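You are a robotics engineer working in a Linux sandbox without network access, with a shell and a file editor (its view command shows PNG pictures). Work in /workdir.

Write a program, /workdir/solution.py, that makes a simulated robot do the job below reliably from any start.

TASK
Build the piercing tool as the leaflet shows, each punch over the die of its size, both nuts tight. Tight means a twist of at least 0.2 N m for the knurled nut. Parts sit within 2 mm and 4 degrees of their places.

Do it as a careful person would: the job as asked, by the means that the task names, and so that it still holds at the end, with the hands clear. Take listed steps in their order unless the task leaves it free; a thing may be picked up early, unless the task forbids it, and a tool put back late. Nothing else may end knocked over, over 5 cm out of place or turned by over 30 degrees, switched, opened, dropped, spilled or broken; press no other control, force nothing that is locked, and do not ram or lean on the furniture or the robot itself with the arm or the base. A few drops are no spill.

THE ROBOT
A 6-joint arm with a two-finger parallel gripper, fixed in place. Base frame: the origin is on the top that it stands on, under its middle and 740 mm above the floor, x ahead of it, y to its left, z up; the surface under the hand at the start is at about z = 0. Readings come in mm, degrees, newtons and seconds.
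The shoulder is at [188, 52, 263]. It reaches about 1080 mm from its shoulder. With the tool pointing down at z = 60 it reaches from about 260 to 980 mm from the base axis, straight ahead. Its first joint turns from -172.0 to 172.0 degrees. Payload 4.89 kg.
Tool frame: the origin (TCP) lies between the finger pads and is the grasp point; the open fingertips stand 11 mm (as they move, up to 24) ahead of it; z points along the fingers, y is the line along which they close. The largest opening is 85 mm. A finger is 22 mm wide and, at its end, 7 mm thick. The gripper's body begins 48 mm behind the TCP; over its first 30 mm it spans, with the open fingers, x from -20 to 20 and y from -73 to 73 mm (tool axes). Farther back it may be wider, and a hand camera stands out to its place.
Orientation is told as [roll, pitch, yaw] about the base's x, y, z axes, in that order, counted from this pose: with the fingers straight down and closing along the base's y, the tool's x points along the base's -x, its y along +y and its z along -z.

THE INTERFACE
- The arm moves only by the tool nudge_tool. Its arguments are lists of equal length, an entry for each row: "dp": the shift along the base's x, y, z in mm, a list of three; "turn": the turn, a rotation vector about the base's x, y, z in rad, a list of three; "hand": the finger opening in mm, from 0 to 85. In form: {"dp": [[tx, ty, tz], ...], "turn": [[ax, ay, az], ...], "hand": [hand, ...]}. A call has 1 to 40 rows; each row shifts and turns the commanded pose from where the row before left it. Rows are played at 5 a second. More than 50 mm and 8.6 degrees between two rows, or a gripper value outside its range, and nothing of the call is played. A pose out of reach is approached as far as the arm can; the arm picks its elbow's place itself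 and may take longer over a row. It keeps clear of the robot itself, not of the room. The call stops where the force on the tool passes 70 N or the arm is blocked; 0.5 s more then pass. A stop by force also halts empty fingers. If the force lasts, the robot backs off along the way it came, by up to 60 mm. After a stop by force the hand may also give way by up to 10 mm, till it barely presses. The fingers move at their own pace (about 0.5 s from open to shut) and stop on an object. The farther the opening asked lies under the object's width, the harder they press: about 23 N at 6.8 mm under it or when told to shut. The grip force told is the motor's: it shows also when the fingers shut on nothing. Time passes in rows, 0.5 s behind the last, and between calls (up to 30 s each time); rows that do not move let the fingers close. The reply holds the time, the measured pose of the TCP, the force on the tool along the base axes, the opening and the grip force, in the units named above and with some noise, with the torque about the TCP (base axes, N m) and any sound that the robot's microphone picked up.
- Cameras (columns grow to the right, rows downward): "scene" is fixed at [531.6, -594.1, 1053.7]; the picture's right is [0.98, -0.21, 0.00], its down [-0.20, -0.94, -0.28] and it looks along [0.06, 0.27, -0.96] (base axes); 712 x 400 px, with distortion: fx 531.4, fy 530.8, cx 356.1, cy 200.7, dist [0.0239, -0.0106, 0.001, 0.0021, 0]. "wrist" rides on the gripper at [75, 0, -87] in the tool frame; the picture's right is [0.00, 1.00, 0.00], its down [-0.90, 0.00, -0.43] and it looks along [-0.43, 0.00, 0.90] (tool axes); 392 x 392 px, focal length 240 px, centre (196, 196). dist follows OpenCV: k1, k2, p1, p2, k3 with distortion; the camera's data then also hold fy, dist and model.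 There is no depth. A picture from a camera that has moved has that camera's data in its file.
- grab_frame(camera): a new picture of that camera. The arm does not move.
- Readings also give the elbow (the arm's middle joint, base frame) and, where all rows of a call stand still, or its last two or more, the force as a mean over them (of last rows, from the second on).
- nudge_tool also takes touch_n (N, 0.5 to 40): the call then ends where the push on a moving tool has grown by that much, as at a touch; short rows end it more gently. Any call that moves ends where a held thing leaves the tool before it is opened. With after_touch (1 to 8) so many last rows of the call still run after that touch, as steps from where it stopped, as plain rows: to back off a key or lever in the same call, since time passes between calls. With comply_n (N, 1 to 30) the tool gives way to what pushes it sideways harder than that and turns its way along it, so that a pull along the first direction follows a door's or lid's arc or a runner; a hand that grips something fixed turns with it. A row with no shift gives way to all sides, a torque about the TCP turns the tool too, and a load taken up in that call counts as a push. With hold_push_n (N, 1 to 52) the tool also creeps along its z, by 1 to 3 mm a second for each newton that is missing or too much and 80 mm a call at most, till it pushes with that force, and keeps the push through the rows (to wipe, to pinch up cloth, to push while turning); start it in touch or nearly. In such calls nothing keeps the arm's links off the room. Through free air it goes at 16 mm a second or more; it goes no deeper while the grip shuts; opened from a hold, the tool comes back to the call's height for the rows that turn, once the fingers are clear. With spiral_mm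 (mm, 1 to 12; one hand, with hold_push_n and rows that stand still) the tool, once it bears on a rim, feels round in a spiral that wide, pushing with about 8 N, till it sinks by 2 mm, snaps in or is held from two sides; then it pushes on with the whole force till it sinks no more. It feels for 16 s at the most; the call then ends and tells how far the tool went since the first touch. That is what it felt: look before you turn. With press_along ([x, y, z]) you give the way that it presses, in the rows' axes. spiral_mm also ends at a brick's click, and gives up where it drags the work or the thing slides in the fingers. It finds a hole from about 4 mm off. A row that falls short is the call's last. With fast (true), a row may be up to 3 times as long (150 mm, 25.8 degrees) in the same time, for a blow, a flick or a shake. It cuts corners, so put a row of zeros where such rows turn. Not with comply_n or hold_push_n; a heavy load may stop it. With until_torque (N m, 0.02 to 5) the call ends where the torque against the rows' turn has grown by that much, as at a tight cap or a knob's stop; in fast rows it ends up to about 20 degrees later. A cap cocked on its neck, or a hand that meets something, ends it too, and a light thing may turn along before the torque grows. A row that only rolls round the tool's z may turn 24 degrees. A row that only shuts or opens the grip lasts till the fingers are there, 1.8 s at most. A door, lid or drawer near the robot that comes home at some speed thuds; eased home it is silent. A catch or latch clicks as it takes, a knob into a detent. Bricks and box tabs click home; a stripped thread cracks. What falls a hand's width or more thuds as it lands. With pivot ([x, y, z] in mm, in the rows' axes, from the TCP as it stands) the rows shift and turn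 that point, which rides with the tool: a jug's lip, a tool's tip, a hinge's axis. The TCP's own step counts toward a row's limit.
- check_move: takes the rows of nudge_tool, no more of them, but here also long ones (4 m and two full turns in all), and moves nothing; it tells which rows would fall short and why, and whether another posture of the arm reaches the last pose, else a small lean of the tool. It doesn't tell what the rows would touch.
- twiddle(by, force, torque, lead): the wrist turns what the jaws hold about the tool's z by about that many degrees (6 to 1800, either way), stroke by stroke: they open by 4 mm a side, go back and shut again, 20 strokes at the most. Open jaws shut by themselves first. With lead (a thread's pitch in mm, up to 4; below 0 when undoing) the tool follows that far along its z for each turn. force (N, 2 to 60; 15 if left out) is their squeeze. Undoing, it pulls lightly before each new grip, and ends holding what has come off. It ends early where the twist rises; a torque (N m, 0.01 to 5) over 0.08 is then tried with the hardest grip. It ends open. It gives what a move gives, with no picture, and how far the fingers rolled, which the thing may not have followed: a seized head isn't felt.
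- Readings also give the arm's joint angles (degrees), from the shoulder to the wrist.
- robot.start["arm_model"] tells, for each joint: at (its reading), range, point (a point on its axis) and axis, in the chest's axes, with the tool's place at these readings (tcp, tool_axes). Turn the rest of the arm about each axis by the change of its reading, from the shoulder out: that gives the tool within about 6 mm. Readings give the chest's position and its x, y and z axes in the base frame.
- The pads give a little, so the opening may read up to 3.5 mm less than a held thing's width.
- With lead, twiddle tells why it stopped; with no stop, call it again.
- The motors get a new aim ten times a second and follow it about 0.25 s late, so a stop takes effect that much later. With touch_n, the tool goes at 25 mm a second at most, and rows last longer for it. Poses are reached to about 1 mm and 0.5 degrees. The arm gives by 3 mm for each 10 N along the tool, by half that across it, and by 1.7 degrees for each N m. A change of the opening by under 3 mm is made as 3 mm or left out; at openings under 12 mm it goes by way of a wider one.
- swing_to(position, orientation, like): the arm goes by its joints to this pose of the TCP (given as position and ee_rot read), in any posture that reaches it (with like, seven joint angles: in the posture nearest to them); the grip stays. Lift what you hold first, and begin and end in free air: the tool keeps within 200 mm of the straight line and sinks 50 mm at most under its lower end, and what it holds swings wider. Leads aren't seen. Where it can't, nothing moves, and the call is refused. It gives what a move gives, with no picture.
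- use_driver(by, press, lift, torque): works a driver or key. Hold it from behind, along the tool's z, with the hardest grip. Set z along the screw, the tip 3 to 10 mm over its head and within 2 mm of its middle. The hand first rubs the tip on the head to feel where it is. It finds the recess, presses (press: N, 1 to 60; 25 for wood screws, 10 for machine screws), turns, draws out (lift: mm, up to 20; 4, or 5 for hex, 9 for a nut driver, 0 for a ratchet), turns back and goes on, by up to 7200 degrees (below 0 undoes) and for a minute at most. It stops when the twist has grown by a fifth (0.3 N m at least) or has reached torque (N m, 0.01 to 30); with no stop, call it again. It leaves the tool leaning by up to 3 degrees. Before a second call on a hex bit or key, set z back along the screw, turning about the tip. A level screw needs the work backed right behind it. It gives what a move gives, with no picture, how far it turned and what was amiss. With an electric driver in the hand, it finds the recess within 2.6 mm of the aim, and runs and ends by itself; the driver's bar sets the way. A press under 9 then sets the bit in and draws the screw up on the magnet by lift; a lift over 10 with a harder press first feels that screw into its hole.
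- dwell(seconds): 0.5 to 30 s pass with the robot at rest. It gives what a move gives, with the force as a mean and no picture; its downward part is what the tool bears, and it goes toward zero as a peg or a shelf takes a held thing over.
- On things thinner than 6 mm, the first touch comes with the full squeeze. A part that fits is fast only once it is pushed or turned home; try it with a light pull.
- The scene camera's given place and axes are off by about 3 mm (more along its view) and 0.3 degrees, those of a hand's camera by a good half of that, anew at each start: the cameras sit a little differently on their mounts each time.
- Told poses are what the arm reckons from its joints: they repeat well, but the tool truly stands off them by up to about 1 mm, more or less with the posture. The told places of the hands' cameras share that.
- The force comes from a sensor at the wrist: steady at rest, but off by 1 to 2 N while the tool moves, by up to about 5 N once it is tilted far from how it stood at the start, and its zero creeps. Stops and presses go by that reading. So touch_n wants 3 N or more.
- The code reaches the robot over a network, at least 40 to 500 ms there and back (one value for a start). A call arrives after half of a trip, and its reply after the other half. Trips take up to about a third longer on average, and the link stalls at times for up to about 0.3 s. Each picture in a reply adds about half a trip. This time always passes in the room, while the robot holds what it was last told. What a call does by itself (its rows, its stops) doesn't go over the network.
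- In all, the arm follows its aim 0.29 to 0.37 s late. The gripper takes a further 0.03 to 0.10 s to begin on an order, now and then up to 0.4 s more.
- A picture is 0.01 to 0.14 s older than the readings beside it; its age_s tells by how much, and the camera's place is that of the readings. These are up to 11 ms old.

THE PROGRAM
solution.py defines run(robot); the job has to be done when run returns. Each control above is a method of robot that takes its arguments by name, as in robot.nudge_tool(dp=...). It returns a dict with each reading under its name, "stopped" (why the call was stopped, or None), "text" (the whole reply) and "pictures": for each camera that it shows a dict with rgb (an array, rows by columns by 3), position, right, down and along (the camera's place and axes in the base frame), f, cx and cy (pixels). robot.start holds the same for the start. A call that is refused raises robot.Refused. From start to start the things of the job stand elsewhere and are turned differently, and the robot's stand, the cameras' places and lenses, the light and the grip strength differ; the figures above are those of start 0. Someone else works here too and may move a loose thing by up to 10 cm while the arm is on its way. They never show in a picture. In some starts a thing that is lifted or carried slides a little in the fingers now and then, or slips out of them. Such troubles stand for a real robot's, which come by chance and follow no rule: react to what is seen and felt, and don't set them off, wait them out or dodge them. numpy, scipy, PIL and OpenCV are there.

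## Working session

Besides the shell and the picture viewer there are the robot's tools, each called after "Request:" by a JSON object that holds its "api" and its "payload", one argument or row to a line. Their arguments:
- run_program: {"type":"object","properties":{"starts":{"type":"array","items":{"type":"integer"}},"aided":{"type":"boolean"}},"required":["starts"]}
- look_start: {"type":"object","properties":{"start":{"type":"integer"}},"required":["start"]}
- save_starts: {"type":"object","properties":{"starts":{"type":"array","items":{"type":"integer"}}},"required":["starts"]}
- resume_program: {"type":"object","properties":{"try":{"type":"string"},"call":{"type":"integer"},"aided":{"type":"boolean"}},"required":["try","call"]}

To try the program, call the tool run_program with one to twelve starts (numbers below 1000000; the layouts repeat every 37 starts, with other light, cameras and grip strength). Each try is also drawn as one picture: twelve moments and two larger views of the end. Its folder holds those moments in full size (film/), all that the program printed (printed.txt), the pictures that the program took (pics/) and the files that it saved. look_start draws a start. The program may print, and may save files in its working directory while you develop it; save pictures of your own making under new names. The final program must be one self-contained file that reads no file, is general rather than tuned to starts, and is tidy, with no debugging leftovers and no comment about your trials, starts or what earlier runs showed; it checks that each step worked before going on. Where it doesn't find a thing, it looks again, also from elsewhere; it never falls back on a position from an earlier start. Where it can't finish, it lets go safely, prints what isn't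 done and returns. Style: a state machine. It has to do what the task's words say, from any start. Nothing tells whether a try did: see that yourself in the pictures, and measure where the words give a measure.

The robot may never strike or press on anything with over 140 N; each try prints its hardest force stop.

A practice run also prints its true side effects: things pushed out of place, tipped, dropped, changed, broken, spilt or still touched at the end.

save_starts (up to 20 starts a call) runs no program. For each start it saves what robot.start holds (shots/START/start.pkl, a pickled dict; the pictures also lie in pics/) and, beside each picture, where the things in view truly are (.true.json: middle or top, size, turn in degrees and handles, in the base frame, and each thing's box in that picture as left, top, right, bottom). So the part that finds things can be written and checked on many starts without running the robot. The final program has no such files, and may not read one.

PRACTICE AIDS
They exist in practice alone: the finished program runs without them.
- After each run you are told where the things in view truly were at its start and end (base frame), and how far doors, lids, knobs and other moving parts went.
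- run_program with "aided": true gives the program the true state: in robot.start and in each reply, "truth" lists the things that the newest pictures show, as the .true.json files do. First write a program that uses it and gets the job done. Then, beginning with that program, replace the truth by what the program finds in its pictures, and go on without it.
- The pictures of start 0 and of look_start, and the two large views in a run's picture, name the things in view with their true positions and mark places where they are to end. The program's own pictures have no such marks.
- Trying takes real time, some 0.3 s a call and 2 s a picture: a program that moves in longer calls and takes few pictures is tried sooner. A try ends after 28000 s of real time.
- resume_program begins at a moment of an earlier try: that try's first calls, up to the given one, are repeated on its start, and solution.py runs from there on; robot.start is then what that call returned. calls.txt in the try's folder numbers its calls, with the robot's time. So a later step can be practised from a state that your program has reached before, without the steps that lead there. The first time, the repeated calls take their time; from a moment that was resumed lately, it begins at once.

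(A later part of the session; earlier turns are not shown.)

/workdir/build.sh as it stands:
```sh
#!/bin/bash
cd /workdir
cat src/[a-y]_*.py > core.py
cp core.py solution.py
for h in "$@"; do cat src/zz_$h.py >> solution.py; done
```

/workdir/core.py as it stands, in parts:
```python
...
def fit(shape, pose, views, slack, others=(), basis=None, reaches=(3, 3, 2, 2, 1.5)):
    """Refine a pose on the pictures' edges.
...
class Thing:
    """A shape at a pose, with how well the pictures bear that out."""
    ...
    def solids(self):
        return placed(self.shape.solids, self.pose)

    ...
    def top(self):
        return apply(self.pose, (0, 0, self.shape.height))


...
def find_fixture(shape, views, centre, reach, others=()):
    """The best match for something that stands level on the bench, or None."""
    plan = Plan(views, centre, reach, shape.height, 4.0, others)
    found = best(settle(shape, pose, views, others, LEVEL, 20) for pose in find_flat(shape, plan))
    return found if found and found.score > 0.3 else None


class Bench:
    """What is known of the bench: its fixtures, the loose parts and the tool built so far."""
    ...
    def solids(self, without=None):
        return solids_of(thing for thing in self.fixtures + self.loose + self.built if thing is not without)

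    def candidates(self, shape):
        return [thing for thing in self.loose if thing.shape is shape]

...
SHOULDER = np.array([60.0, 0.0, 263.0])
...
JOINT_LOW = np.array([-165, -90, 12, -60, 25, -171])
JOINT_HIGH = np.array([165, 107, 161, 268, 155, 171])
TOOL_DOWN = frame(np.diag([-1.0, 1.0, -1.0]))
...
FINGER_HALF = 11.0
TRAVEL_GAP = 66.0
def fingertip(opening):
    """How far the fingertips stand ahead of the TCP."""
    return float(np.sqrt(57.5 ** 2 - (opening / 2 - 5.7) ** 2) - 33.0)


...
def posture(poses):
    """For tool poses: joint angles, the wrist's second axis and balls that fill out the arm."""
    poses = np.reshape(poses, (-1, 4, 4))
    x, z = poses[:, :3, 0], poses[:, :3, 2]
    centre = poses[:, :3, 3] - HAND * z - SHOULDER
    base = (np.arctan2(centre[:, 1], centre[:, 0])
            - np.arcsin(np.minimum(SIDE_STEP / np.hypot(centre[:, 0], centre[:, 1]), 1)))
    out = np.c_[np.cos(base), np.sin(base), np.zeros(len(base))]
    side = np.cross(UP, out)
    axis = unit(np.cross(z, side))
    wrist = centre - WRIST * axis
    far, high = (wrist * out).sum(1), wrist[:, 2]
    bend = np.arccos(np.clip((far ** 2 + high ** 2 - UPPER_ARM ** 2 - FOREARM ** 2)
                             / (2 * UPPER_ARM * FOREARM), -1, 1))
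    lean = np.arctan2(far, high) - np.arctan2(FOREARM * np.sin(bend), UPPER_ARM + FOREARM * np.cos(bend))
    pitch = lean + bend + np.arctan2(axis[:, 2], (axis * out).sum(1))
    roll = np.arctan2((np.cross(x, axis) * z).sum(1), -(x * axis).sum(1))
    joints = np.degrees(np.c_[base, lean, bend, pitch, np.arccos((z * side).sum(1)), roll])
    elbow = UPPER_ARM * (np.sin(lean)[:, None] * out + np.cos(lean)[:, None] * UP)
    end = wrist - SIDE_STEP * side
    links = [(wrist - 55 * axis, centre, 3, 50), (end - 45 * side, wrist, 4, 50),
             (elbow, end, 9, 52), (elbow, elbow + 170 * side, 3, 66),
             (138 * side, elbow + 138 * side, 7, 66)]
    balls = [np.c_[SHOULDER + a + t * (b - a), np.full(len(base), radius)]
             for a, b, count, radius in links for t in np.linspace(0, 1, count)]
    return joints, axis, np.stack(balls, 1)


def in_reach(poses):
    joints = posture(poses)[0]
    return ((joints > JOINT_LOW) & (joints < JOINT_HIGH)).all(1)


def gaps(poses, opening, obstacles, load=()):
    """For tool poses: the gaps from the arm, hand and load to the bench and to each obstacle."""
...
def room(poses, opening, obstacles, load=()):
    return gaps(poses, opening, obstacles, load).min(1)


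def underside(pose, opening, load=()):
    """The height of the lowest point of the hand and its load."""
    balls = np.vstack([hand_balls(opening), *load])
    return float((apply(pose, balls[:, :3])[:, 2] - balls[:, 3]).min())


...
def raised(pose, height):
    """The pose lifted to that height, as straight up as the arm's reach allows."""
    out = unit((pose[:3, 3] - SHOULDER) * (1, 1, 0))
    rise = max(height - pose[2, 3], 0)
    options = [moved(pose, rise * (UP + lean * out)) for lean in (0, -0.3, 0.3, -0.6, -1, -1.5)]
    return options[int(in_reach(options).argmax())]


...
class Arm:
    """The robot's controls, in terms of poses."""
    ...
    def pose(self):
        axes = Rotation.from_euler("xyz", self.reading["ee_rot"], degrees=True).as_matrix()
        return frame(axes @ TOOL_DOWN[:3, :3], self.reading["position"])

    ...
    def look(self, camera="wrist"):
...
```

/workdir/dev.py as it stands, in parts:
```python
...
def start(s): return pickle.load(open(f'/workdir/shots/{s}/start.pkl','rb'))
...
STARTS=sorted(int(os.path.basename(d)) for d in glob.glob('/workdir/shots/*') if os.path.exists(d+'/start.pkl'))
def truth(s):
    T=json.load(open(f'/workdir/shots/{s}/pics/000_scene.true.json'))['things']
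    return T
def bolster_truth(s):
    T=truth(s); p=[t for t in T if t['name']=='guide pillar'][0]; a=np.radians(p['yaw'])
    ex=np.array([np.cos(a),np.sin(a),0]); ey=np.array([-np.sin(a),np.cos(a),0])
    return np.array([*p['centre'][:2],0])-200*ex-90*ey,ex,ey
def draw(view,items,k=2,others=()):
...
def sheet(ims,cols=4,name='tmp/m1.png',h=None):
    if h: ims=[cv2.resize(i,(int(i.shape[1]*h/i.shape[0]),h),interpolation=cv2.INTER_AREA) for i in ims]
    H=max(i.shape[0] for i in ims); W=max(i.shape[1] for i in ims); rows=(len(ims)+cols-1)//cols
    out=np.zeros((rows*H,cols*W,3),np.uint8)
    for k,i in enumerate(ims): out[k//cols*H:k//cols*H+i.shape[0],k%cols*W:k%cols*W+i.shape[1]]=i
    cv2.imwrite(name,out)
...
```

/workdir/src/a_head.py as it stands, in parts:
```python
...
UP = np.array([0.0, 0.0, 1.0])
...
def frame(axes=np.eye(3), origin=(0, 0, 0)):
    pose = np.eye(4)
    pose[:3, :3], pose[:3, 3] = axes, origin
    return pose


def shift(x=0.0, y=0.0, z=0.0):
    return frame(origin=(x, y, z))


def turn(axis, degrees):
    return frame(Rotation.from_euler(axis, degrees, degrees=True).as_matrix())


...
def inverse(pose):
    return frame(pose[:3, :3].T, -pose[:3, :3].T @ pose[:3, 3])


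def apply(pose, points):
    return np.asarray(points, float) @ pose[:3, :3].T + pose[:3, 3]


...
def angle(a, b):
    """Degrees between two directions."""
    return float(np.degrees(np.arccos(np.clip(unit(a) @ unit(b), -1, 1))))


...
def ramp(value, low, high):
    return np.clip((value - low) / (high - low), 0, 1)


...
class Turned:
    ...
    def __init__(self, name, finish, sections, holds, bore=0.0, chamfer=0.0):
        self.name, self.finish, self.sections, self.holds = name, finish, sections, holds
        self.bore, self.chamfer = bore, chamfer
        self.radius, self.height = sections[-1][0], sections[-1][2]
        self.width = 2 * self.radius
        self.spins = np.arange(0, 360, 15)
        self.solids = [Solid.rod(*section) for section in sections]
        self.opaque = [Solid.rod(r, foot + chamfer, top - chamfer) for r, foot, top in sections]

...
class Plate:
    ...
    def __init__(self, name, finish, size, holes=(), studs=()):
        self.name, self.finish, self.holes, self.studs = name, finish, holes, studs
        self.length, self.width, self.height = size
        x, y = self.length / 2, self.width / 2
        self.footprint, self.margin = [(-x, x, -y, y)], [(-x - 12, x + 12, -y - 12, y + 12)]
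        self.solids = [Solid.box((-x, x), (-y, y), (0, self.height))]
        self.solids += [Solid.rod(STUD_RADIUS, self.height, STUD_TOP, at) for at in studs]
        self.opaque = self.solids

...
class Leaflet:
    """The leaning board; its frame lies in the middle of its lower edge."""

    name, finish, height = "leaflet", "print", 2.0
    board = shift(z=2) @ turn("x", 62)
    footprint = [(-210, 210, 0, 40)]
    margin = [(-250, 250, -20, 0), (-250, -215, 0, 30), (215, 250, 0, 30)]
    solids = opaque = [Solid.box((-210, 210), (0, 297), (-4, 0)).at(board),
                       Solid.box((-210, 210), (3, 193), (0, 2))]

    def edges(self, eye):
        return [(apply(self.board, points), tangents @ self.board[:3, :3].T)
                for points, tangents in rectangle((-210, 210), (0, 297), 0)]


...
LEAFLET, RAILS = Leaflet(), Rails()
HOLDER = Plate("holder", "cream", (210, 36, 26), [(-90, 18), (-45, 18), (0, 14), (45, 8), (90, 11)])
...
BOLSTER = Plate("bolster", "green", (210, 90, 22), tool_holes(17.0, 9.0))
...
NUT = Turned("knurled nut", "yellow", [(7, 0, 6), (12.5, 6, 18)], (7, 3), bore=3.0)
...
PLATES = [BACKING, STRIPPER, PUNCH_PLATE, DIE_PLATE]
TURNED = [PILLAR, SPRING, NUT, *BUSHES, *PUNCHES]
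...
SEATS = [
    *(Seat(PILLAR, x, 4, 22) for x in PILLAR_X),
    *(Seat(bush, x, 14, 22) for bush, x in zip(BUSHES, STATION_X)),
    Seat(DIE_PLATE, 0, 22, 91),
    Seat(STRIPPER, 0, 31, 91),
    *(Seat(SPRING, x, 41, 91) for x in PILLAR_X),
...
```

View /workdir/start0/pics/000_scene.png

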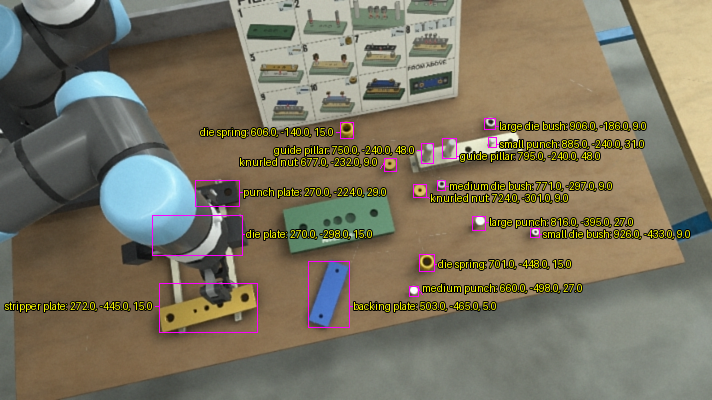

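```bash
cd /workdir && cat runs/011_start0/printed.txt | cut -c1-420 | head -60; python3 -c "
from dev import *
for t in truth(0): print(t)
" | cut -c1-330
```

```text
shut [677.0, -233.3, 31.4] [-0.1, 0.4, 0.1] F [-0.3, -0.03, 0.46] M [0.02, -0.06, 0.0] o 24.5 22.5  364.8
down [503.9, -329.9, 136.0] [0.1, 0.0, -0.2] F [0.3, 0.4, 0.6] M [-0.07, 0.02, 0.0] o 24.0 22.5 stopped in row 1: the force on the tool  370.2
  foot 104.90350273440585
set [('punch p', [550.0, -329.0, 90.0], 0.0, [71.0, 109.0], 0), ('backing', [551.0, -330.0, 94.0], 180.0, [89.0, 99.0], 0), ('knurled', [504.0, -329.0, 114.0], 14.0, [105.0, 123.0], 0), ('knurled', [724.0, -301.0, 9.0], -60.0, [0.0, 18.0], 0)]
twiddle [504.0, -329.6, 133.6] [0.7, 0.0, 179.9] F [-0.13, 0.35, -0.36] M [-0.07, -0.05, -0.01] o 37.5 0.1  413.5
fingers rolled: 720.0
strokes: 5 dict_keys(['stopped', 'clock', 'position', 'ee_rot', 'ft_force', 'mean force', 'moment', 'opening', 'grip_force', 'joint angles', 'elbow', 'chest position', 'chest axes', 'fingers rolled', 'strokes', 'truth', 'pictures'])
  foot 102.50350273440584
tw [('punch p', [550.0, -329.0, 90.0], 0.0, [71.0, 109.0], 0), ('backing', [551.0, -329.0, 94.0], 180.0, [89.0, 99.0], 0), ('knurled', [504.0, -329.0, 112.0], 15.0, [103.0, 121.0], 0), ('knurled', [724.0, -301.0, 9.0], -60.0, [0.0, 18.0], 0)]
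twiddle [503.9, -329.5, 131.0] [-0.2, 0.0, 159.9] F [-0.33, 0.26, -0.48] M [-0.04, -0.02, 0.02] o 37.5 0.1  476.2
fingers rolled: 920.0
strokes: 6 
  foot 99.90350273440585
tw [('punch p', [550.0, -329.0, 90.0], 0.0, [71.0, 109.0], 0), ('backing', [551.0, -329.0, 94.0], 180.0, [89.0, 99.0], 0), ('knurled', [504.0, -329.0, 109.0], 175.0, [100.0, 118.0], 0), ('knurled', [724.0, -301.0, 9.0], -60.0, [0.0, 18.0], 0)]
twiddle [503.4, -329.1, 128.1] [0.5, 0.0, 159.9] F [0.35, 0.12, -0.35] M [-0.03, 0.05, 0.01] o 37.5 0.0  539.0
fingers rolled: 900.0
strokes: 6 
  foot 97.00350273440584
tw [('punch p', [550.0, -329.0, 90.0], -1.0, [71.0, 109.0], 0), ('backing', [550.0, -330.0, 97.0], 180.0, [85.0, 109.0], 6), ('knurled', [504.0, -329.0, 107.0], -4.0, [98.0, 116.0], 0), ('knurled', [724.0, -301.0, 9.0], -60.0, [0.0, 18.0], 0)]
twiddle [503.4, -329.5, 127.8] [-0.2, -0.1, -90.7] F [0.34, -0.23, -0.29] M [0.01, 0.05, 0.01] o 37.5 0.1 the twist at the wrist rose to the torqu 564.4
fingers rolled: 56.0
strokes: 2
stopped: the twist at the wrist rose to the torque asked for 
  foot 96.70350273440584
tw [('punch p', [550.0, -329.0, 90.0], -1.0, [71.0, 109.0], 0), ('backing', [550.0, -330.0, 97.0], 179.0, [85.0, 110.0], 7), ('knurled', [504.0, -329.0, 107.0], -73.0, [98.0, 116.0], 0), ('knurled', [724.0, -301.0, 9.0], -60.0, [0.0, 18.0], 0)]
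end [('punch p', [550.0, -329.0, 90.0], -1.0, [71.0, 109.0], 0), ('backing', [550.0, -330.0, 97.0], 179.0, [85.0, 110.0], 7), ('knurled', [504.0, -329.0, 107.0], -73.0, [98.0, 116.0], 0), ('knurled', [724.0, -301.0, 9.0], -60.0, [0.0, 18.0], 0)]
shut [724.1, -302.5, 30.5] [-0.2, 0.2, 0.2] F [0.5, -0.39, 0.23] M [0.07, 0.09, 0.01] o 24.8 22.9  579.0
down [595.7, -330.0, 138.4] [0.2, 0.0, -0.3] F [0.2, 0.1, -0.5] M [-0.02, 0.04, 0.0] o 24.8 22.1 stopped in row 1: the force on the tool  583.9
  foot 107.30350273440585
set [('punch p', [550.0, -329.0, 90.0], -1.0, [71.0, 109.0], 0), ('backing', [550.0, -330.0, 97.0], 179.0, [85.0, 110.0], 7), ('knurled', [504.0, -329.0, 107.0], -73.0, [98.0, 116.0], 0), ('knurled', [596.0, -329.0, 118.0], -61.0, [108.0, 128.0], 4)]
push [596.0, -330.3, 138.2] [0.1, -0.2, -0.3] F [-1.55, 0.99, 5.33] M [0.05, -0.04, 0.01] o 24.8 22.3  586.0
turn [596.8, -330.2, 138.7] [0.4, 0.0, -137.3] F [0.2, 1.2, 6.2] M [0.06, -0.11, 0.02] o 24.8 22.3  588.6
turned [('punch p', [550.0, -330.0, 90.0], -1.0, [71.0, 109.0], 0), ('backing', [550.0, -330.0, 97.0], 179.0, [85.0, 110.0], 7), ('knurled', [504.0, -329.0, 107.0], -73.0, [98.0, 116.0], 0), ('knurled', [597.0, -330.0, 118.0], 162.0, [108.0, 128.0], 3)]
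twiddle [597.8, -328.2, 139.8] [-0.3, 0.2, -138.0] F [0.04, -0.17, -0.44] M [0.04, 0.01, 0.0] o 38.0 0.0  640.7
fingers rolled: 720.0
strokes: 5 
  foot 108.70350273440586
tw [('punch p', [550.0, -330.0, 90.0], -1.0, [71.0, 109.0], 0), ('backing', [550.0, -330.0, 97.0], 179.0, [85.0, 110.0], 7), ('knurled', [504.0, -329.0, 107.0], -73.0, [98.0, 116.0], 0), ('knurled', [594.0, -329.0, 117.0], 162.0, [106.0, 128.0], 7)]
twiddle [597.6, -327.1, 141.1] [0.2, 0.1, -17.6] F [0.03, 0.13, -0.15] M [-0.01, 0.01, 0.01] o 0.0 18.5 the grip shut on nothing 694.2
heard: thud, thud
fingers rolled: 600.0
strokes: 4
stopped: the grip shut on nothing 
  foot 110.00350273440584
tw [('punch p', [550.0, -330.0, 90.0], -1.0, [71.0, 109.0], 0), ('backing', [550.0, -330.0, 97.0], 179.0, [85.0, 110.0], 7), ('knurled', [504.0, -329.0, 107.0], -73.0, [98.0, 116.0], 0), ('knurled', [1344.0, -1701.0, -727.0], -109.0, [-743.0, -712.0], 90)]
twiddle [597.6, -327.1, 141.1] [0.2, 0.1, -17.6] F [-0.01, 0.13, -0.11] M [-0.02, 0.0, 0.01] o 0.0 18.6 the jaws are shut, and hold nothing 696.9
fingers rolled: 0.0
strokes: 0
stopped: the jaws are shut, and hold nothing 
  foot 110.00350273440584
tw [('punch p', [550.0, -330.0, 90.0], -1.0, [71.0, 109.0], 0), ('backing', [550.0, -330.0, 97.0], 179.0, [85.0, 110.0], 7), ('knurled', [504.0, -329.0, 107.0], -73.0, [98.0, 116.0], 0), ('knurled', [1344.0, -1701.0, -727.0], -109.0, [-743.0, -712.0], 90)]
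twiddle [597.6, -327.1, 141.1] [0.2, 0.1, -17.6] F [-0.05, 0.2, -0.17] M [-0.02, 0.0, 0.0] o 0.0 18.7 the jaws are shut, and hold nothing 699.6
fingers rolled: 0.0
strokes: 0
stopped: the jaws are shut, and hold nothing 
  foot 110.00350273440584
tw [('punch p', [550.0, -330.0, 90.0], -1.0, [71.0, 109.0], 0), ('backing', [550.0, -330.0, 97.0], 179.0, [85.0, 110.0], 7), ('knurled', [504.0, -329.0, 107.0], -73.0, [98.0, 116.0], 0), ('knurled', [1344.0, -1701.0, -727.0], -109.0, [-743.0, -712.0], 90)]
end [('punch p', [550.0, -330.0, 90.0], -1.0, [71.0, 109.0], 0), ('backing', [550.0, -330.0, 97.0], 179.0, [85.0, 110.0], 7), ('knurled', [504.0, -329.0, 107.0], -73.0, [98.0, 116.0], 0), ('knurled', [1344.0, -1701.0, -727.0], -109.0, [-743.0, -712.0], 90)]
{'name': 'guide pillar', 'centre': [750.0, -240.0, 48.0], 'size': [16.0, 16.0, 87.0], 'yaw': 0.0, 'tilt': 0, 'foot_top_z': [4.0, 91.0], 'box': [421, 143, 433, 163]}
{'name': 'guide pillar', 'centre': [795.0, -240.0, 48.0], 'size': [16.0, 16.0, 87.0], 'yaw': 0.0, 'tilt': 0, 'foot_top_z': [4.0, 91.0], 'box': [442, 138, 456, 158]}
{'name': 'small die bush', 'centre': [926.0, -433.0, 9.0], 'size': [14.0, 14.0, 17.0], 'yaw': -23.0, 'tilt': 0, 'foot_top_z': [0.0, 17.0], 'box': [530, 228, 539, 237]}
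{'name': 'medium die bush', 'centre': [771.0, -297.0, 9.0], 'size': [17.0, 17.0, 17.0], 'yaw': -175.0, 'tilt': 0, 'foot_top_z': [0.0, 17.0], 'box': [437, 180, 445, 190]}
{'name': 'large die bush', 'centre': [906.0, -186.0, 9.0], 'size': [20.0, 20.0, 17.0], 'yaw': -30.0, 'tilt': 0, 'foot_top_z': [0.0, 17.0], 'box': [484, 118, 495, 129]}
{'name': 'die plate', 'centre': [270.0, -298.0, 15.0], 'size': [180.0, 46.0, 9.0], 'yaw': 0.0, 'tilt': 0, 'foot_top_z': [10.0, 19.0], 'box': [152, 215, 242, 255]}
{'name': 'stripper plate', 'centre': [272.0, -445.0, 15.0], 'size': [180.0, 46.0, 10.0], 'yaw': 3.0, 'tilt': 0, 'foot_top_z': [10.0, 20.0], 'box': [159, 283, 257, 332]}
{'name': 'die spring', 'centre': [701.0, -448.0, 15.0], 'size': [27.0, 26.0, 30.0], 'yaw': 85.0, 'tilt': 0, 'foot_top_z': [0.0, 30.0], 'box': [419, 254, 434, 271]}
{'name': 'die spring', 'centre': [606.0, -140.0, 15.0], 'size': [27.0, 26.0, 30.0], 'yaw': -159.0, 'tilt': 0, 'foot_top_z': [0.0, 30.0], 'box': [340, 122, 353, 138]}
{'name': 'punch plate', 'centre': [270.0, -224.0, 29.0], 'size': [180.0, 46.0, 38.0], 'yaw': 0.0, 'tilt': 0, 'foot_top_z': [10.0, 48.0], 'box': [195, 180, 239, 206]}
{'name': 'small punch', 'centre': [885.0, -240.0, 31.0], 'size': [12.0, 12.0, 53.0], 'yaw': 0.0, 'tilt': 0, 'foot_top_z': [4.0, 57.0], 'box': [488, 137, 496, 147]}
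{'name': 'medium punch', 'centre': [660.0, -498.0, 27.0], 'size': [15.0, 15.0, 53.0], 'yaw': -105.0, 'tilt': 0, 'foot_top_z': [0.0, 53.0], 'box': [409, 286, 418, 296]}
{'name': 'large punch', 'centre': [816.0, -395.0, 27.0], 'size': [18.0, 18.0, 53.0], 'yaw': -152.0, 'tilt': 0, 'foot_top_z': [0.0, 53.0], 'box': [472, 216, 485, 230]}
{'name': 'backing plate', 'centre': [503.0, -465.0, 5.0], 'size': [122.0, 40.0, 10.0], 'yaw': -121.0, 'tilt': 0, 'foot_top_z': [0.0, 10.0], 'box': [308, 261, 349, 327]}
{'name': 'knurled nut', 'centre': [677.0, -232.0, 9.0], 'size': [25.0, 25.0, 18.0], 'yaw': 14.0, 'tilt': 0, 'foot_top_z': [0.0, 18.0], 'box': [384, 158, 396, 171]}
{'name': 'knurled nut', 'centre': [724.0, -301.0, 9.0], 'size': [25.0, 25.0, 18.0], 'yaw': -60.0, 'tilt': 0, 'foot_top_z': [0.0, 18.0], 'box': [413, 184, 426, 197]}
```

```bash
cd /workdir && python3 - <<'EOF'
import re
p='src/a_head.py'; s=open(p).read()
s=s.replace('board = shift(z=2) @ turn("x", 62)','board = shift(z=4) @ turn("x", 60.8)')
s=s.replace('''        self.spins = np.arange(0, 360, 15)
''','''        self.spins = self.symmetry = tuple(range(0, 360, 15))
''')
s=s.replace('''        self.length, self.width, self.height = size
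''','''        self.length, self.width, self.height = size
        self.symmetry = (0, 180) if all((-x, d) in holes for x, d in holes) else (0,)
''')
open(p,'w').write(s)
EOF
cat > src/e_grips.py <<'EOF'


# ---------------------------------------------------------------- grips

LEANS = (0, 10, -10, 20, -20, 30, -30, 45, -45, 60, -60)
WIDE, NARROW = 14.0, 8.0


@dataclass
class Grip:
    """Where the tool takes a part, the opening it comes with, and whether it can seat it so."""

    tool: np.ndarray
    opening: float
    direct: bool
    cost: float


def grip_frame(shape, hold, lean):
    """The tool in the part's frame, leaning, with the fingers' lowest corner at the hold."""
    reach = FINGER_HALF * (np.cos(np.radians(lean)) + abs(np.sin(np.radians(lean))))
    return (shift(z=hold + reach) @ turn("y", lean) @ TOOL_DOWN
            @ shift(z=FINGER_HALF - fingertip(shape.width)))


def load_of(thing):
    """Points (as balls without radius) that fill out a thing."""
    grids = [apply(solid.pose, np.stack(np.meshgrid(
        *(np.linspace(-half, half, int(half / 8) + 2) for half in solid.half)), -1).reshape(-1, 3))
        for solid in thing.solids]
    return [np.c_[grid, np.zeros(len(grid))] for grid in grids]


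def drawbacks(poses, opening, obstacles, roll=None):
    """What speaks against tool poses that are reached from above; infinite where they don't fit."""
    poses = np.reshape(poses, (-1, 4, 4))
    cost = np.zeros(len(poses))
    for rise in (0, 12, 30):
        fits = np.isfinite(cost)
        table = gaps(shift(z=rise) @ poses[fits], opening, obstacles)
        cost[fits] += np.where(table.min(1) > 0.8, (np.maximum(7 - table, 0) ** 2).sum(1) / 15, np.inf)
    joints = posture(poses)[0]
    margin = np.minimum(joints - JOINT_LOW, JOINT_HIGH - joints).min(1)
    return cost + 4 * ramp(-margin, -18, 0) + (0 if roll is None else np.abs(joints[:, 5] - roll) / 150)


def placings(held, place, obstacles, roll=None):
    """The poses for a held thing that are as good as the place, with their costs, best first."""
    poses = [place @ turn("z", spin) for spin in held.shape.symmetry]
    costs = drawbacks([pose @ inverse(held.pose) for pose in poses], held.shape.width + NARROW, obstacles, roll)
    return [(poses[k], costs[k]) for k in np.argsort(costs) if np.isfinite(costs[k])]


def grips(part, place, obstacles, roll):
    """The ways to take a part that is to go to that place, best first."""
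    shape, found = part.shape, []
    around_it = obstacles + part.solids
    for lean in LEANS:
        if sum(grip.direct and grip.cost < abs(lean) / 8 + 3 for grip in found) >= 2:
            break
        for rank, hold in enumerate(shape.holds):
            frames = np.array([turn("z", spin) @ grip_frame(shape, hold, lean) for spin in shape.spins])
            wide, narrow = (drawbacks(part.pose @ frames, shape.width + gap, around_it, roll)
                            for gap in (WIDE, NARROW))
            costs, onward = np.minimum(wide, narrow + 1) + abs(lean) / 8 + rank, None
            for k in np.flatnonzero(np.isfinite(costs)):
                if onward is None or len(shape.symmetry) == 1:
                    onward = placings(Thing(shape, inverse(frames[k])), place, obstacles)
                direct = bool(onward) and (shape is not NUT or lean == 0)
                found.append(Grip(part.pose @ frames[k], shape.width + (WIDE if wide[k] < narrow[k] + 1 else NARROW),
                                  direct, costs[k] + (onward[0][1] if direct else 25)))
    return sorted(found, key=lambda grip: grip.cost)


def hover(tool, opening, height):
    """The pose over a grip from which the hand, clear of that height, looks at the part."""
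    return raised(tool, tool[2, 3] + max(TRAVEL_GAP, height + 22) - underside(tool, opening))
EOF
cat > t_plan.py <<'EOF'
from dev import *
from core import *
import time,sys
np.set_printoptions(precision=1,suppress=True,linewidth=200)
SH={s.name:s for s in PLATES+TURNED}
def world(s):
    o,ex,ey=bolster_truth(s); B=frame(np.c_[ex,ey,UP],o)
    b=Bench(); b.built=[Thing(BOLSTER,B)]
    b.fixtures=[Thing(HOLDER,B@shift(290,90,0)),Thing(RAILS,B@shift(-280,-5,0)@turn('z',90)),Thing(LEAFLET,B@shift(0,216,0))]
    for t in truth(s):
        sh=SH[t['name']]
        z=t['foot_top_z'][0] if not t['tilt'] else t['centre'][2]-t['size'][2]/2
        b.loose.append(Thing(sh,shift(*t['centre'][:2],z)@turn('z',t['yaw'])))
    return b,B
if __name__=='__main__':
  for s in [int(a) for a in sys.argv[1:]] or [x for x in STARTS if x<37 or x==50]:
    b,B=world(s); t0=time.time(); out=[]; roll=0
    for seat in SEATS:
        place=B@shift(seat.x,0,seat.z)
        opts=[(g,p) for p in b.candidates(seat.shape) for g in grips(p,place,b.solids(p),roll)[:1]]
        if not opts:
            p=b.candidates(seat.shape)[0]
            out.append(f'[NONE {seat.shape.name} {p.pose[:3,3]}]')
        else:
            g,p=min(opts,key=lambda o:o[0].cost)
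            lean=angle(g.tool[:3,2],-UP)
            hv=hover(g.tool,g.opening,p.top[2])
            ok=room([hv],g.opening,b.solids())[0]
            out.append(f"{g.cost:.0f}"+(f"/L{lean:.0f}" if lean>1 else '')+('' if g.direct else f'[STAGE {seat.shape.name}]')+('n' if g.opening<p.shape.width+10 else '')+(f'[hover {ok:.0f}]' if ok<5 else ''))
        b.loose.remove(p); b.built.append(Thing(seat.shape,place))
    print(s,' '.join(out),f't{time.time()-t0:.0f}',flush=True)
EOF
./build.sh && time python3 t_plan.py
```

```text
0 0 0 5/L20 2 2 2 1 0 1 3 2 2 2 1 0 0 t2
1 0 0 2 2 4/L10 5/L10 1 0 [NONE die spring [759.  46.   0.]] 1 2 2 2 2 0 0 t2
2 0 1 2 2 2 3 3 0 0 2/L10 5/L10 2 2 1 0 0 t2
3 0 1 2 2 2 1 3 0 0 5/L20 5/L10 4/L10 2 1 0 0 t2
4 1/L10 0 [NONE small die bush [ 705. -520.    0.]] 2 6/L20 8/L10 28/L20[STAGE stripper plate] 1/L10 0 1 2 2 5/L20 3/L20 3 1 t4
5 0 0 2 2 9/L45 1 1 0 5/L30 1 2 [NONE medium punch [1030. -383.    0.]] 2 1 0 29/L30[STAGE knurled nut] t3
6 0 0 2 7/L30 2 2 1 0 [NONE die spring [1041. -345.    0.]] 3 2 2 4/L10 1 0 26/L10[STAGE knurled nut] t3
7 0 0 2 34/L45[STAGE medium die bush] 4/L10 5 1 0 0 1 2 2 2 1 0 0 t2
8 0 0 2 2 2 2 1 0 4/L30 3 2 4/L10 2 1 0 0 t2
9 0 0 3/L10 2 4/L20 2 1 0 3/L20 3 2 2 2 1 0 0 t2
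10 0 0 2 4/L10 2 4 1 0 0 3 2 [NONE medium punch [1033. -347.    0.]] 2 1 0 29/L30[STAGE knurled nut] t3
11 0 0 2 8/L30 4/L10 2 1 0 0 3 2 2 4/L10 1 0 28/L20[STAGE knurled nut] t4
12 0 1 2 2 2 1 3 0 4/L20 3/L20 5/L10 9/L30 2 1 0 1 t2
14 0 0 5/L10 2 2 4 1 0 3/L10 1 2 2 2 1 0 30/L30[STAGE knurled nut] t3
15 0 0 2 2 2 3 1 0 0 3 2 2 5/L20 1 0 [NONE knurled nut [1029. -387.    0.]] t2
16 0 0 2 [NONE medium die bush [1062. -221.    0.]] 3/L10 4 1 0 2/L10 3 2 2 2 1 0 26/L10[STAGE knurled nut] t4
17 0 0 2 2 2 2 1 0 3/L10 1 2 2 2 1 0 1 t2
18 1/L10 0 8/L30 2 2 8/L10 28/L20[STAGE stripper plate] 1/L10 [NONE die spring [ 824. -432.    0.]] 0 2 5/L20 2 3/L20 3 31/L30[STAGE knurled nut] t5
19 0 0 2 2 2 2 1 0 0 3 2 2 2 1 1 27/L10[STAGE knurled nut] t4
20 0 0 2 2 2 2 1 0 3/L20 0 2 2 3/L10 1 0 0 t2
21 0 0 2 2 2 2 1 0 7/L45 2 2 2 2 1 0 26/L10[STAGE knurled nut] t4
22 0 0 2 2 2 3 1 0 2/L10 1 2 2 2 1 28/L20[STAGE knurled nut] 29/L30[STAGE knurled nut] t4
23 0 0 2 7/L30 2 4 1 0 0 2 2 2 2 1 0 0 t2
24 0 0 2 8/L30 2 4 1 0 3/L10 2 2 2 2 1 0 0 t2
25 0 0 2 4/L10 2 3 1 0 [NONE die spring [1007. -307.    0.]] 4/L10 2 2 2 1 0 1 t2
26 0 0 2 2 2 3 1 0 2/L10 1 2 2 2 1 0 1 t2
27 0 0 2 2 2 2 1 0 0 3 2 2 6/L30 1 0 0 t2
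28 0 0 5/L20 2 3/L10 2 1 0 0 3 2 4/L10 2 1 0 0 t2
29 0 0 2 2 2 2 1 0 0 4 2 2 2 1 0 0 t2
30 0 1 2 2 2 1 3 2/L10 3 0 5/L10 2 2 0 0 0 t2
31 0 0 2 2 2 4 1 0 3/L20 4 2 2 2 1 0 28/L20[STAGE knurled nut] t3
32 0 1 2 2 2 1 3 0 8/L45[hover -8] 0 5/L10 2 2 1 0 3 t2
33 0 0 [NONE small die bush [1016. -280.    0.]] 2 2 2 1 0 3/L20 3 2 2 2 1 0 28/L20[STAGE knurled nut] t3
34 0 0 2 2 2 2 1 0 2/L10 3 2 4/L10 2 1 0 0 t2
35 0 1 2 4/L10 6/L20 1 3 0 0 5/L10 5/L10 2 2 1 0 26/L10[STAGE knurled nut] t5
36 1 2 2 3/L10 3 1 0 0 0 2/L10 6/L20 5/L10 2 1 0 3 t3
50 2 3 7/L30 3 11/L45[hover -0] 1 0 0 0 0 7/L30 4/L10 2 0 2 2 t3
real	1m43.236s
user	1m42.665s
sys	0m0.107s
```

```bash
cd /workdir && cat > t_why.py <<'EOF'
from t_plan import *
def why(s,name,near):
    b,B=world(s)
    p=min([t for t in b.loose if t.shape.name==name],key=lambda t:np.hypot(*(t.pose[:2,3]-near)))
    print(s,name,p.pose[:3,3],'rel',apply(inverse(B),p.pose[:3,3]),'dist',np.hypot(*(p.pose[:2,3]-SHOULDER[:2])).round(), 'B',B[:2,3],B[:2,0])
    names=[t.shape.name for t in b.fixtures+b.loose+b.built if t is not p for _ in t.solids]+['stand']*4+['floor']
    for lean in (0,10,-10,20,-20,30,-30,45,-45,52,-52,60,-60,70,-70):
        fr=np.array([p.pose@turn('z',sp)@grip_frame(p.shape,p.shape.holds[0],lean) for sp in p.shape.spins])
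        T=gaps(fr,p.shape.width+8,b.solids(p)); k=T.min(1).argmax()
        if np.isfinite(T[k].min()): print('   ',lean,in_reach(fr).sum(),in_reach(shift(z=30)@fr).sum(),'best',T[k].min().round(1),names[T[k].argmin()],posture(fr[k])[0][0])
for a in [(1,'die spring',(759,46)),(4,'small die bush',(705,-520)),(4,'stripper plate',(0,0)),(5,'medium punch',(1030,-383)),(6,'die spring',(1041,-345)),(16,'medium die bush',(0,0)),(18,'die spring',(824,-432)),(25,'die spring',(1007,-307)),(33,'small die bush',(0,0))]: why(*a)
EOF
python3 t_why.py; python3 -c "
from dev import *
print(start(0)['arm_model'])"
```

```text
1 die spring [759.  46.   0.] rel [209. 276.   0.] dist 701.0 B [ 550. -230.] [1. 0.]
    0 23 23 best -36.9 leaflet [  -7.3   47.3   88.1  135.4   90.  -116.3]
    10 23 23 best -20.3 leaflet [-10.9  47.2  87.7 132.4  80.3  74.9]
    -10 23 23 best -20.6 leaflet [ -10.5   48.    85.3  128.3   81.3 -119.9]
    20 23 23 best -9.2 leaflet [ -6.   55.6  66.7 102.6  93.4  -9.4]
    -20 23 23 best -13.5 leaflet [ -13.5   49.6   81.8  120.4   73.2 -124.1]
    30 23 23 best 1.2 leaflet [ -3.3  61.7  54.8  88.4 100.9 -19.5]
    -30 22 22 best -7.8 leaflet [ -12.4   57.8   63.2   94.2   76.2 -154.7]
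    45 23 23 best -1.0 leaflet [ -1.9  76.   28.2  61.1 104.6 -15.1]
    -45 22 22 best 2.5 leaflet [ -1.9  76.   28.2  61.1 104.6 164.9]
    52 20 20 best -2.7 leaflet [  4.4  72.5  39.2  69.4 123.6 -31.3]
    -52 21 21 best -0.8 floor [  4.4  72.5  39.2  69.4 123.6 148.7]
    60 17 17 best -8.9 guide pillar [-21.7  65.   59.   75.5  49.   30.2]
    -60 19 19 best -20.5 floor [ -21.7   65.    59.    75.5   49.  -149.8]
    70 11 11 best -11.9 leaflet [-19.5  82.6  25.1  42.1  56.   14.2]
    -70 13 13 best -45.0 floor [ -27.5   58.    86.5  106.5   25.7 -130.9]
4 small die bush [ 705. -520.    0.] rel [ 255. -190.    0.] dist 829.0 B [ 450. -330.] [1. 0.]
    0 23 23 best -15.1 leaflet [-48.2  61.7  57.1 118.8  90.   69.8]
    10 23 23 best -9.4 leaflet [ -46.1   59.2   64.9  131.6   96.7 -138.5]
    -10 23 23 best -9.4 leaflet [-46.1  59.2  64.9 131.6  96.7  41.5]
    20 22 21 best -5.1 leaflet [ -43.9   58.4   70.8  143.8  103.8 -137.7]
    -20 22 21 best -5.1 leaflet [-43.9  58.4  70.8 143.8 103.8  42.3]
    30 16 16 best -1.5 leaflet [ -40.3   60.8   68.8  144.5  116.4 -120.8]
    -30 17 17 best -1.5 leaflet [-40.3  60.8  68.8 144.5 116.4  59.2]
    45 13 13 best -2.3 leaflet [ -38.7   63.2   77.6  173.9  122.4 -140.5]
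    -45 15 15 best -2.3 leaflet [-38.7  63.2  77.6 173.9 122.4  39.5]
    52 12 12 best -6.7 leaflet [ -40.7   65.    83.5  195.7  114.9 -158.7]
    -52 14 14 best -6.7 leaflet [-40.7  65.   83.5 195.7 114.9  21.3]
    60 11 11 best -16.6 leaflet [-64.1  65.2  78.3 158.6  31.2 107.5]
    -60 13 13 best -16.7 floor [ -64.2   65.8   67.2  122.4   30.6 -102.2]
    70 7 7 best -21.0 leaflet [-64.4  77.1  39.6  71.6  29.   41.1]
    -70 9 9 best -41.3 floor [ -64.4   77.1   39.6   71.6   29.  -138.9]
4 stripper plate [ 170. -446.   10.] rel [-280. -116.   10.] dist 459.0 B [ 450. -330.] [1. 0.]
    0 2 2 best -12.2 leaflet [-93.1  27.4 131.1 158.4  90.  -93.1]
    10 2 2 best -3.0 leaflet [-98.9  26.7 132.4 157.6  80.1  81. ]
    -10 2 2 best -3.0 leaflet [-98.9  26.7 132.4 157.6  80.1 -99. ]
    20 2 2 best 7.4 leaflet [-104.4   27.1  133.1  155.    70.7   74.7]
    -20 2 2 best 7.4 leaflet [-104.4   27.1  133.1  155.    70.7 -105.3]
    30 2 2 best 13.2 floor [-109.6   28.5  132.9  150.5   61.9   67.7]
    -30 2 2 best 13.2 floor [-109.6   28.5  132.9  150.5   61.9 -112.3]
    45 2 2 best 13.0 floor [-116.    32.3  131.1  139.7   50.6   55.4]
    -45 2 2 best 13.0 floor [-116.    32.3  131.1  139.7   50.6 -124.6]
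    52 2 2 best 12.9 floor [-118.4   34.7  129.4  132.8   46.1   48.7]
    -52 2 2 best 3.8 floor [-118.4   34.7  129.4  132.8   46.1 -131.3]
    60 2 2 best 10.7 backing plate [-120.7   38.   126.8  123.3   41.9   40.1]
    -60 2 2 best -15.6 floor [-120.7   38.   126.8  123.3   41.9 -139.9]
    70 2 2 best 1.1 floor [-122.8   42.8  122.5  109.2   37.8   28. ]
    -70 2 2 best -39.7 floor [-122.8   42.8  122.5  109.2   37.8 -152. ]
5 medium punch [1030. -383.    0.] rel [480. -53.   0.] dist 1043.0 B [ 550. -330.] [1. 0.]
    45 4 4 best -13.0 leaflet [-34.5  82.9  27.6 150.3  67.  154.9]
    -45 5 5 best -13.0 leaflet [-34.5  82.9  27.6 150.3  67.  -25.1]
    52 4 4 best -10.1 leaflet [-37.8  88.2  19.5 146.1  51.7 141.9]
    -52 5 5 best -10.1 leaflet [-37.8  88.2  19.5 146.1  51.7 -38.1]
    60 3 3 best -11.6 leaflet [-38.9  91.5  18.6 156.4  46.3 146.6]
    -60 5 5 best -11.6 leaflet [-38.9  91.5  18.6 156.4  46.3 -33.4]
    70 1 1 best -43.7 floor [-36.8  93.   25.  183.8  56.7 166.1]
    -70 4 4 best -43.7 floor [-36.8  93.   25.  183.8  56.7 -13.9]
6 die spring [1041. -345.    0.] rel [491. -15.   0.] dist 1040.0 B [ 550. -330.] [1. 0.]
    45 3 3 best -24.6 leaflet [-33.3  88.   22.3 147.7  62.8 149. ]
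    -45 4 4 best -24.6 leaflet [-33.3  88.   22.3 147.7  62.8 -31. ]
    52 2 3 best -23.2 leaflet [-34.2  88.9  25.4 158.3  58.7 151.7]
    -52 4 5 best -23.2 leaflet [-34.2  88.9  25.4 158.3  58.7 -28.3]
    60 2 2 best -25.5 leaflet [-35.1  92.6  23.8 168.5  54.5 155.7]
    -60 4 4 best -25.5 leaflet [-35.1  92.6  23.8 168.5  54.5 -24.3]
    -70 3 4 best -86.6 floor [-32.3  96.2  24.9 189.4  67.2  -8.8]
16 medium die bush [1062. -221.    0.] rel [512. 109.   0.] dist 1026.0 B [ 550. -330.] [1. 0.]
    30 1 1 best -41.3 leaflet [-23.   85.9  18.1 131.6  77.8 158. ]
    -30 3 3 best -41.3 leaflet [-23.   85.9  18.1 131.6  77.8 -22. ]
    45 4 4 best -22.4 leaflet [-24.5  82.   35.9 159.7  71.6 160.6]
    -45 6 6 best -22.4 leaflet [-24.5  82.   35.9 159.7  71.6 -19.4]
    52 4 4 best -27.5 guide pillar [-25.2  83.3  38.3 170.4  68.9 162.5]
    -52 6 6 best -27.5 guide pillar [-25.2  83.3  38.3 170.4  68.9 -17.5]
    60 4 4 best -34.2 leaflet [-25.8  86.4  37.9 181.2  66.2 165.2]
    -60 6 6 best -34.2 leaflet [-25.8  86.4  37.9 181.2  66.2 -14.8]
    70 2 3 best -75.8 floor [-30.   97.6  20.3 179.9  46.6 159.9]
    -70 4 5 best -75.8 floor [-30.   97.6  20.3 179.9  46.6 -20.1]
18 die spring [ 824. -432.    0.] rel [ 374. -102.    0.] dist 878.0 B [ 450. -330.] [1. 0.]
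    0 22 22 best -17.8 leaflet [-38.3  70.1  40.2 110.2  90.  112.7]
    10 20 19 best -5.0 leaflet [-39.4  64.5  54.9 128.6  86.  156.9]
    -10 21 21 best -5.0 leaflet [-39.4  64.5  54.9 128.6  86.  -23.1]
    20 13 13 best -1.7 leaflet [ -35.8   63.1   62.3  143.6   98.4 -156.2]
    -20 15 15 best -0.0 leaflet [-37.4  62.1  64.8 146.8  92.9   8.1]
    30 12 12 best -0.8 leaflet [ -34.5   62.9   68.7  159.   102.9 -156.7]
    -30 14 14 best 0.8 leaflet [-36.9  61.8  72.  163.5  94.5   7.9]
    45 11 11 best -8.0 leaflet [ -29.7   68.    67.1  169.7  120.7 -143.5]
    -45 13 13 best -4.8 leaflet [-40.2  64.1  79.8 188.5  83.5  -6.5]
    52 11 11 best -14.0 leaflet [ -26.4   73.    57.9  159.7  135.4 -127.6]
    -52 13 13 best -10.8 knurled nut [-40.5  66.8  80.7 199.1  82.6  -5.9]
    60 11 11 best -23.1 guide pillar [ -25.1   77.4   55.2  167.8  142.3 -131.8]
    -60 13 13 best -23.1 guide pillar [-25.1  77.4  55.2 167.8 142.3  48.2]
    70 6 6 best -55.3 floor [-53.4  77.6  67.1 191.3  29.9 140.7]
    -70 8 8 best -55.3 floor [-53.4  77.6  67.1 191.3  29.9 -39.3]
25 die spring [1007. -307.    0.] rel [457.  23.   0.] dist 996.0 B [ 550. -330.] [1. 0.]
    20 1 1 best -29.5 leaflet [-27.9  84.2  17.2 119.5  81.4 155.5]
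    -20 3 3 best -27.4 leaflet [-26.5  83.2  19.6 122.6  86.8  -9. ]
    30 5 5 best -10.0 leaflet [-29.1  77.7  35.9 140.9  76.8 156.1]
    -30 7 7 best -9.2 leaflet [-27.   77.3  37.4 144.3  85.   -8.7]
    45 5 5 best -6.5 leaflet [-33.4  78.7  42.2 155.5  59.2 143.4]
    -45 7 7 best -7.7 large punch [-33.4  78.7  42.2 155.5  59.2 -36.6]
    52 5 6 best -7.7 leaflet [-36.4  83.5  34.  146.4  44.7 127.9]
    -52 7 8 best -7.7 leaflet [-36.4  83.5  34.  146.4  44.7 -52.1]
    60 5 6 best -9.0 leaflet [-37.6  87.1  32.6 155.3  37.9 132.2]
    -60 7 8 best -20.5 floor [-37.6  87.1  32.6 155.3  37.9 -47.8]
    70 4 5 best -56.5 floor [-38.8  95.9  22.3 165.5  30.3 141.4]
    -70 6 7 best -56.5 floor [-38.8  95.9  22.3 165.5  30.3 -38.6]
33 small die bush [1016. -280.    0.] rel [466.  50.   0.] dist 996.0 B [ 550. -330.] [1. 0.]
    20 2 2 best -26.2 leaflet [-25.1  83.1  19.3 122.   85.9 168.6]
    -20 3 3 best -26.2 leaflet [-25.1  83.1  19.3 122.   85.9 -11.4]
    30 6 6 best -7.7 leaflet [-25.7  77.   37.4 143.8  83.7 169. ]
    -30 7 7 best -7.7 leaflet [-25.7  77.   37.4 143.8  83.7 -11. ]
    45 6 6 best -6.4 guide pillar [-26.5  76.5  48.8 169.5  80.5 170.4]
    -45 7 7 best -6.0 leaflet [-23.2  77.3  47.1 169.3  93.4   3.4]
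    52 5 5 best -13.1 leaflet [-35.   83.9  31.9 142.3  43.5 124.6]
    -52 7 7 best -13.1 leaflet [-35.   83.9  31.9 142.3  43.5 -55.4]
    60 5 5 best -14.2 leaflet [-36.3  87.3  30.8 150.8  36.4 128.6]
    -60 7 7 best -16.7 floor [-34.2  84.1  41.5 172.9  47.5 -31.9]
    70 3 4 best -46.7 floor [-37.4  96.2  20.4 160.6  28.4 137.6]
    -70 6 7 best -46.7 floor [-37.4  96.2  20.4 160.6  28.4 -42.4]
{'at': [-67.94, 4.96, 0.0, 106.46, 111.49, 90.09, -67.97], 'range': [[-170.0, 170.0], [-95.0, 112.0], [0.0, 0.0], [2.0, 164.0], [-66.0, 273.0], [-170.0, 170.0], [-175.0, 175.0]], 'point': [[60.0, 0.0, 0.0], [187.9, 51.8, 0.0], [187.9, 51.8, 0.0], [80.3, -31.5, 423.4], [217.3, -369.7, 280.3], [335.0, -322.0, 280.3], [372.5, -414.8, 180.4]], 'axis': [[0.0, 0.0, 1.0], [0.9268, 0.3756, 0.0], [0.0, 0.0, 0.0], [0.9268, 0.3756, 0.0], [-0.9268, -0.3756, 0.0], [-0.3756, 0.9268, -0.0012], [-0.0009, -0.0017, -1.0]], 'slides': [False, False, False, False, False, False, False], 'tcp': [372.4, -415.1, 38.4], 'tool_axes': [[-1.0, -0.0005, 0.0009], [-0.0005, 1.0, -0.0017], [-0.0009, -0.0017, -1.0]]}
```

```bash
cd /workdir && python3 - <<'EOF'
p='src/d_arm.py'; s=open(p).read()
old=s[s.index("    links = [(wrist - 55"):s.index("    balls = [np.c_[SHOULDER + a")]
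new='''    links = [(wrist - 15 * axis, centre, 4, 45), (end - 13 * side, wrist, 5, 45),
             (elbow + 7 * side, end + 7 * side, 12, 44), (elbow + 27 * side, elbow + 147 * side, 4, 60),
             (138 * side, elbow + 138 * side, 12, 55)]
'''
s=s.replace(old,new); open(p,'w').write(s)
EOF
./build.sh; cat > t_leaf2.py <<'EOF'
from dev import *
from core import *
import sys
np.set_printoptions(precision=1,suppress=True,linewidth=200)
res={}; ims=[]
for s in [x for x in STARTS if x<37 or x==50]:
    o,ex,ey=bolster_truth(s); B=frame(np.c_[ex,ey,UP],o)
    st=start(s)
    class F:
        start=st
        def grab_frame(self,camera): return st
    v=Arm(F()).look('scene')
    l=find_fixture(LEAFLET,[v],apply(B,(0,300,0)),400,Thing(BOLSTER,B).solids)
    if l:
        rel=inverse(B)@l.pose; res[s]=l.pose
        print(s,rel[:2,3],np.degrees(np.arctan2(rel[1,0],rel[0,0])).round(),round(l.score,2))
    else: print(s,None)
    ims.append(draw(v,[(LEAFLET,l.pose,str(s))] if l else [],1))
pickle.dump(res,open('tmp/leaf.pkl','wb'))
sheet(ims,6,h=200)
EOF
python3 t_leaf2.py
```

```text
0 [ 99.8 223.5] -1.0 0.79
1 [-90.6 235.7] 9.0 0.8
2 [-170.5  428.7] -85.0 0.43
3 [110.3 211.6] 6.0 0.97
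4 [ 91.6 215. ] 0.0 0.92
5 [-89.6 219.4] 8.0 0.77
6 [ 79.1 249.3] -1.0 0.6
7 [ 76.7 216.9] 7.0 0.97
8 [-12.6 246.8] 11.0 0.57
9 [-27.2 244.1] 3.0 0.97
10 [ 21.7 211.7] -10.0 0.63
11 [-42.  239.4] 18.0 0.83
12 [ 43.6 230.6] 7.0 0.84
14 [-44.7 244.8] 2.0 0.71
15 [ 85.5 241. ] -5.0 0.88
16 [ -9.2 212.1] -2.0 0.8
17 [-71.6 231.6] 13.0 0.73
18 [ 93.3 219.7] 1.0 0.58
19 [ 20.8 197.2] 9.0 0.91
20 [-12.5 189.2] 6.0 0.65
21 [ 49.8 231. ] 9.0 0.88
22 [-31.3 232.3] 9.0 0.96
23 [-12.  200.5] 6.0 0.83
24 [-68.8 216.8] -3.0 0.74
25 [-21.8 248. ] 3.0 0.84
26 [-71.8 217.7] 4.0 0.87
27 [-11.7 210.6] 2.0 0.82
28 [-58.5 219.3] 5.0 0.61
29 [-34. 243.] 3.0 0.77
30 [-58.  213.1] 0.0 0.97
31 [ 14.1 229.8] 8.0 0.85
32 [107.6 195. ] 2.0 0.86
33 [ 86.9 223.9] 0.0 0.96
34 [-65. 195.] 11.0 0.93
35 [ 79.1 195.7] 2.0 0.88
36 [ 52.2 243.4] -8.0 0.73
50 [ 53.  241.3] 10.0 0.77
```

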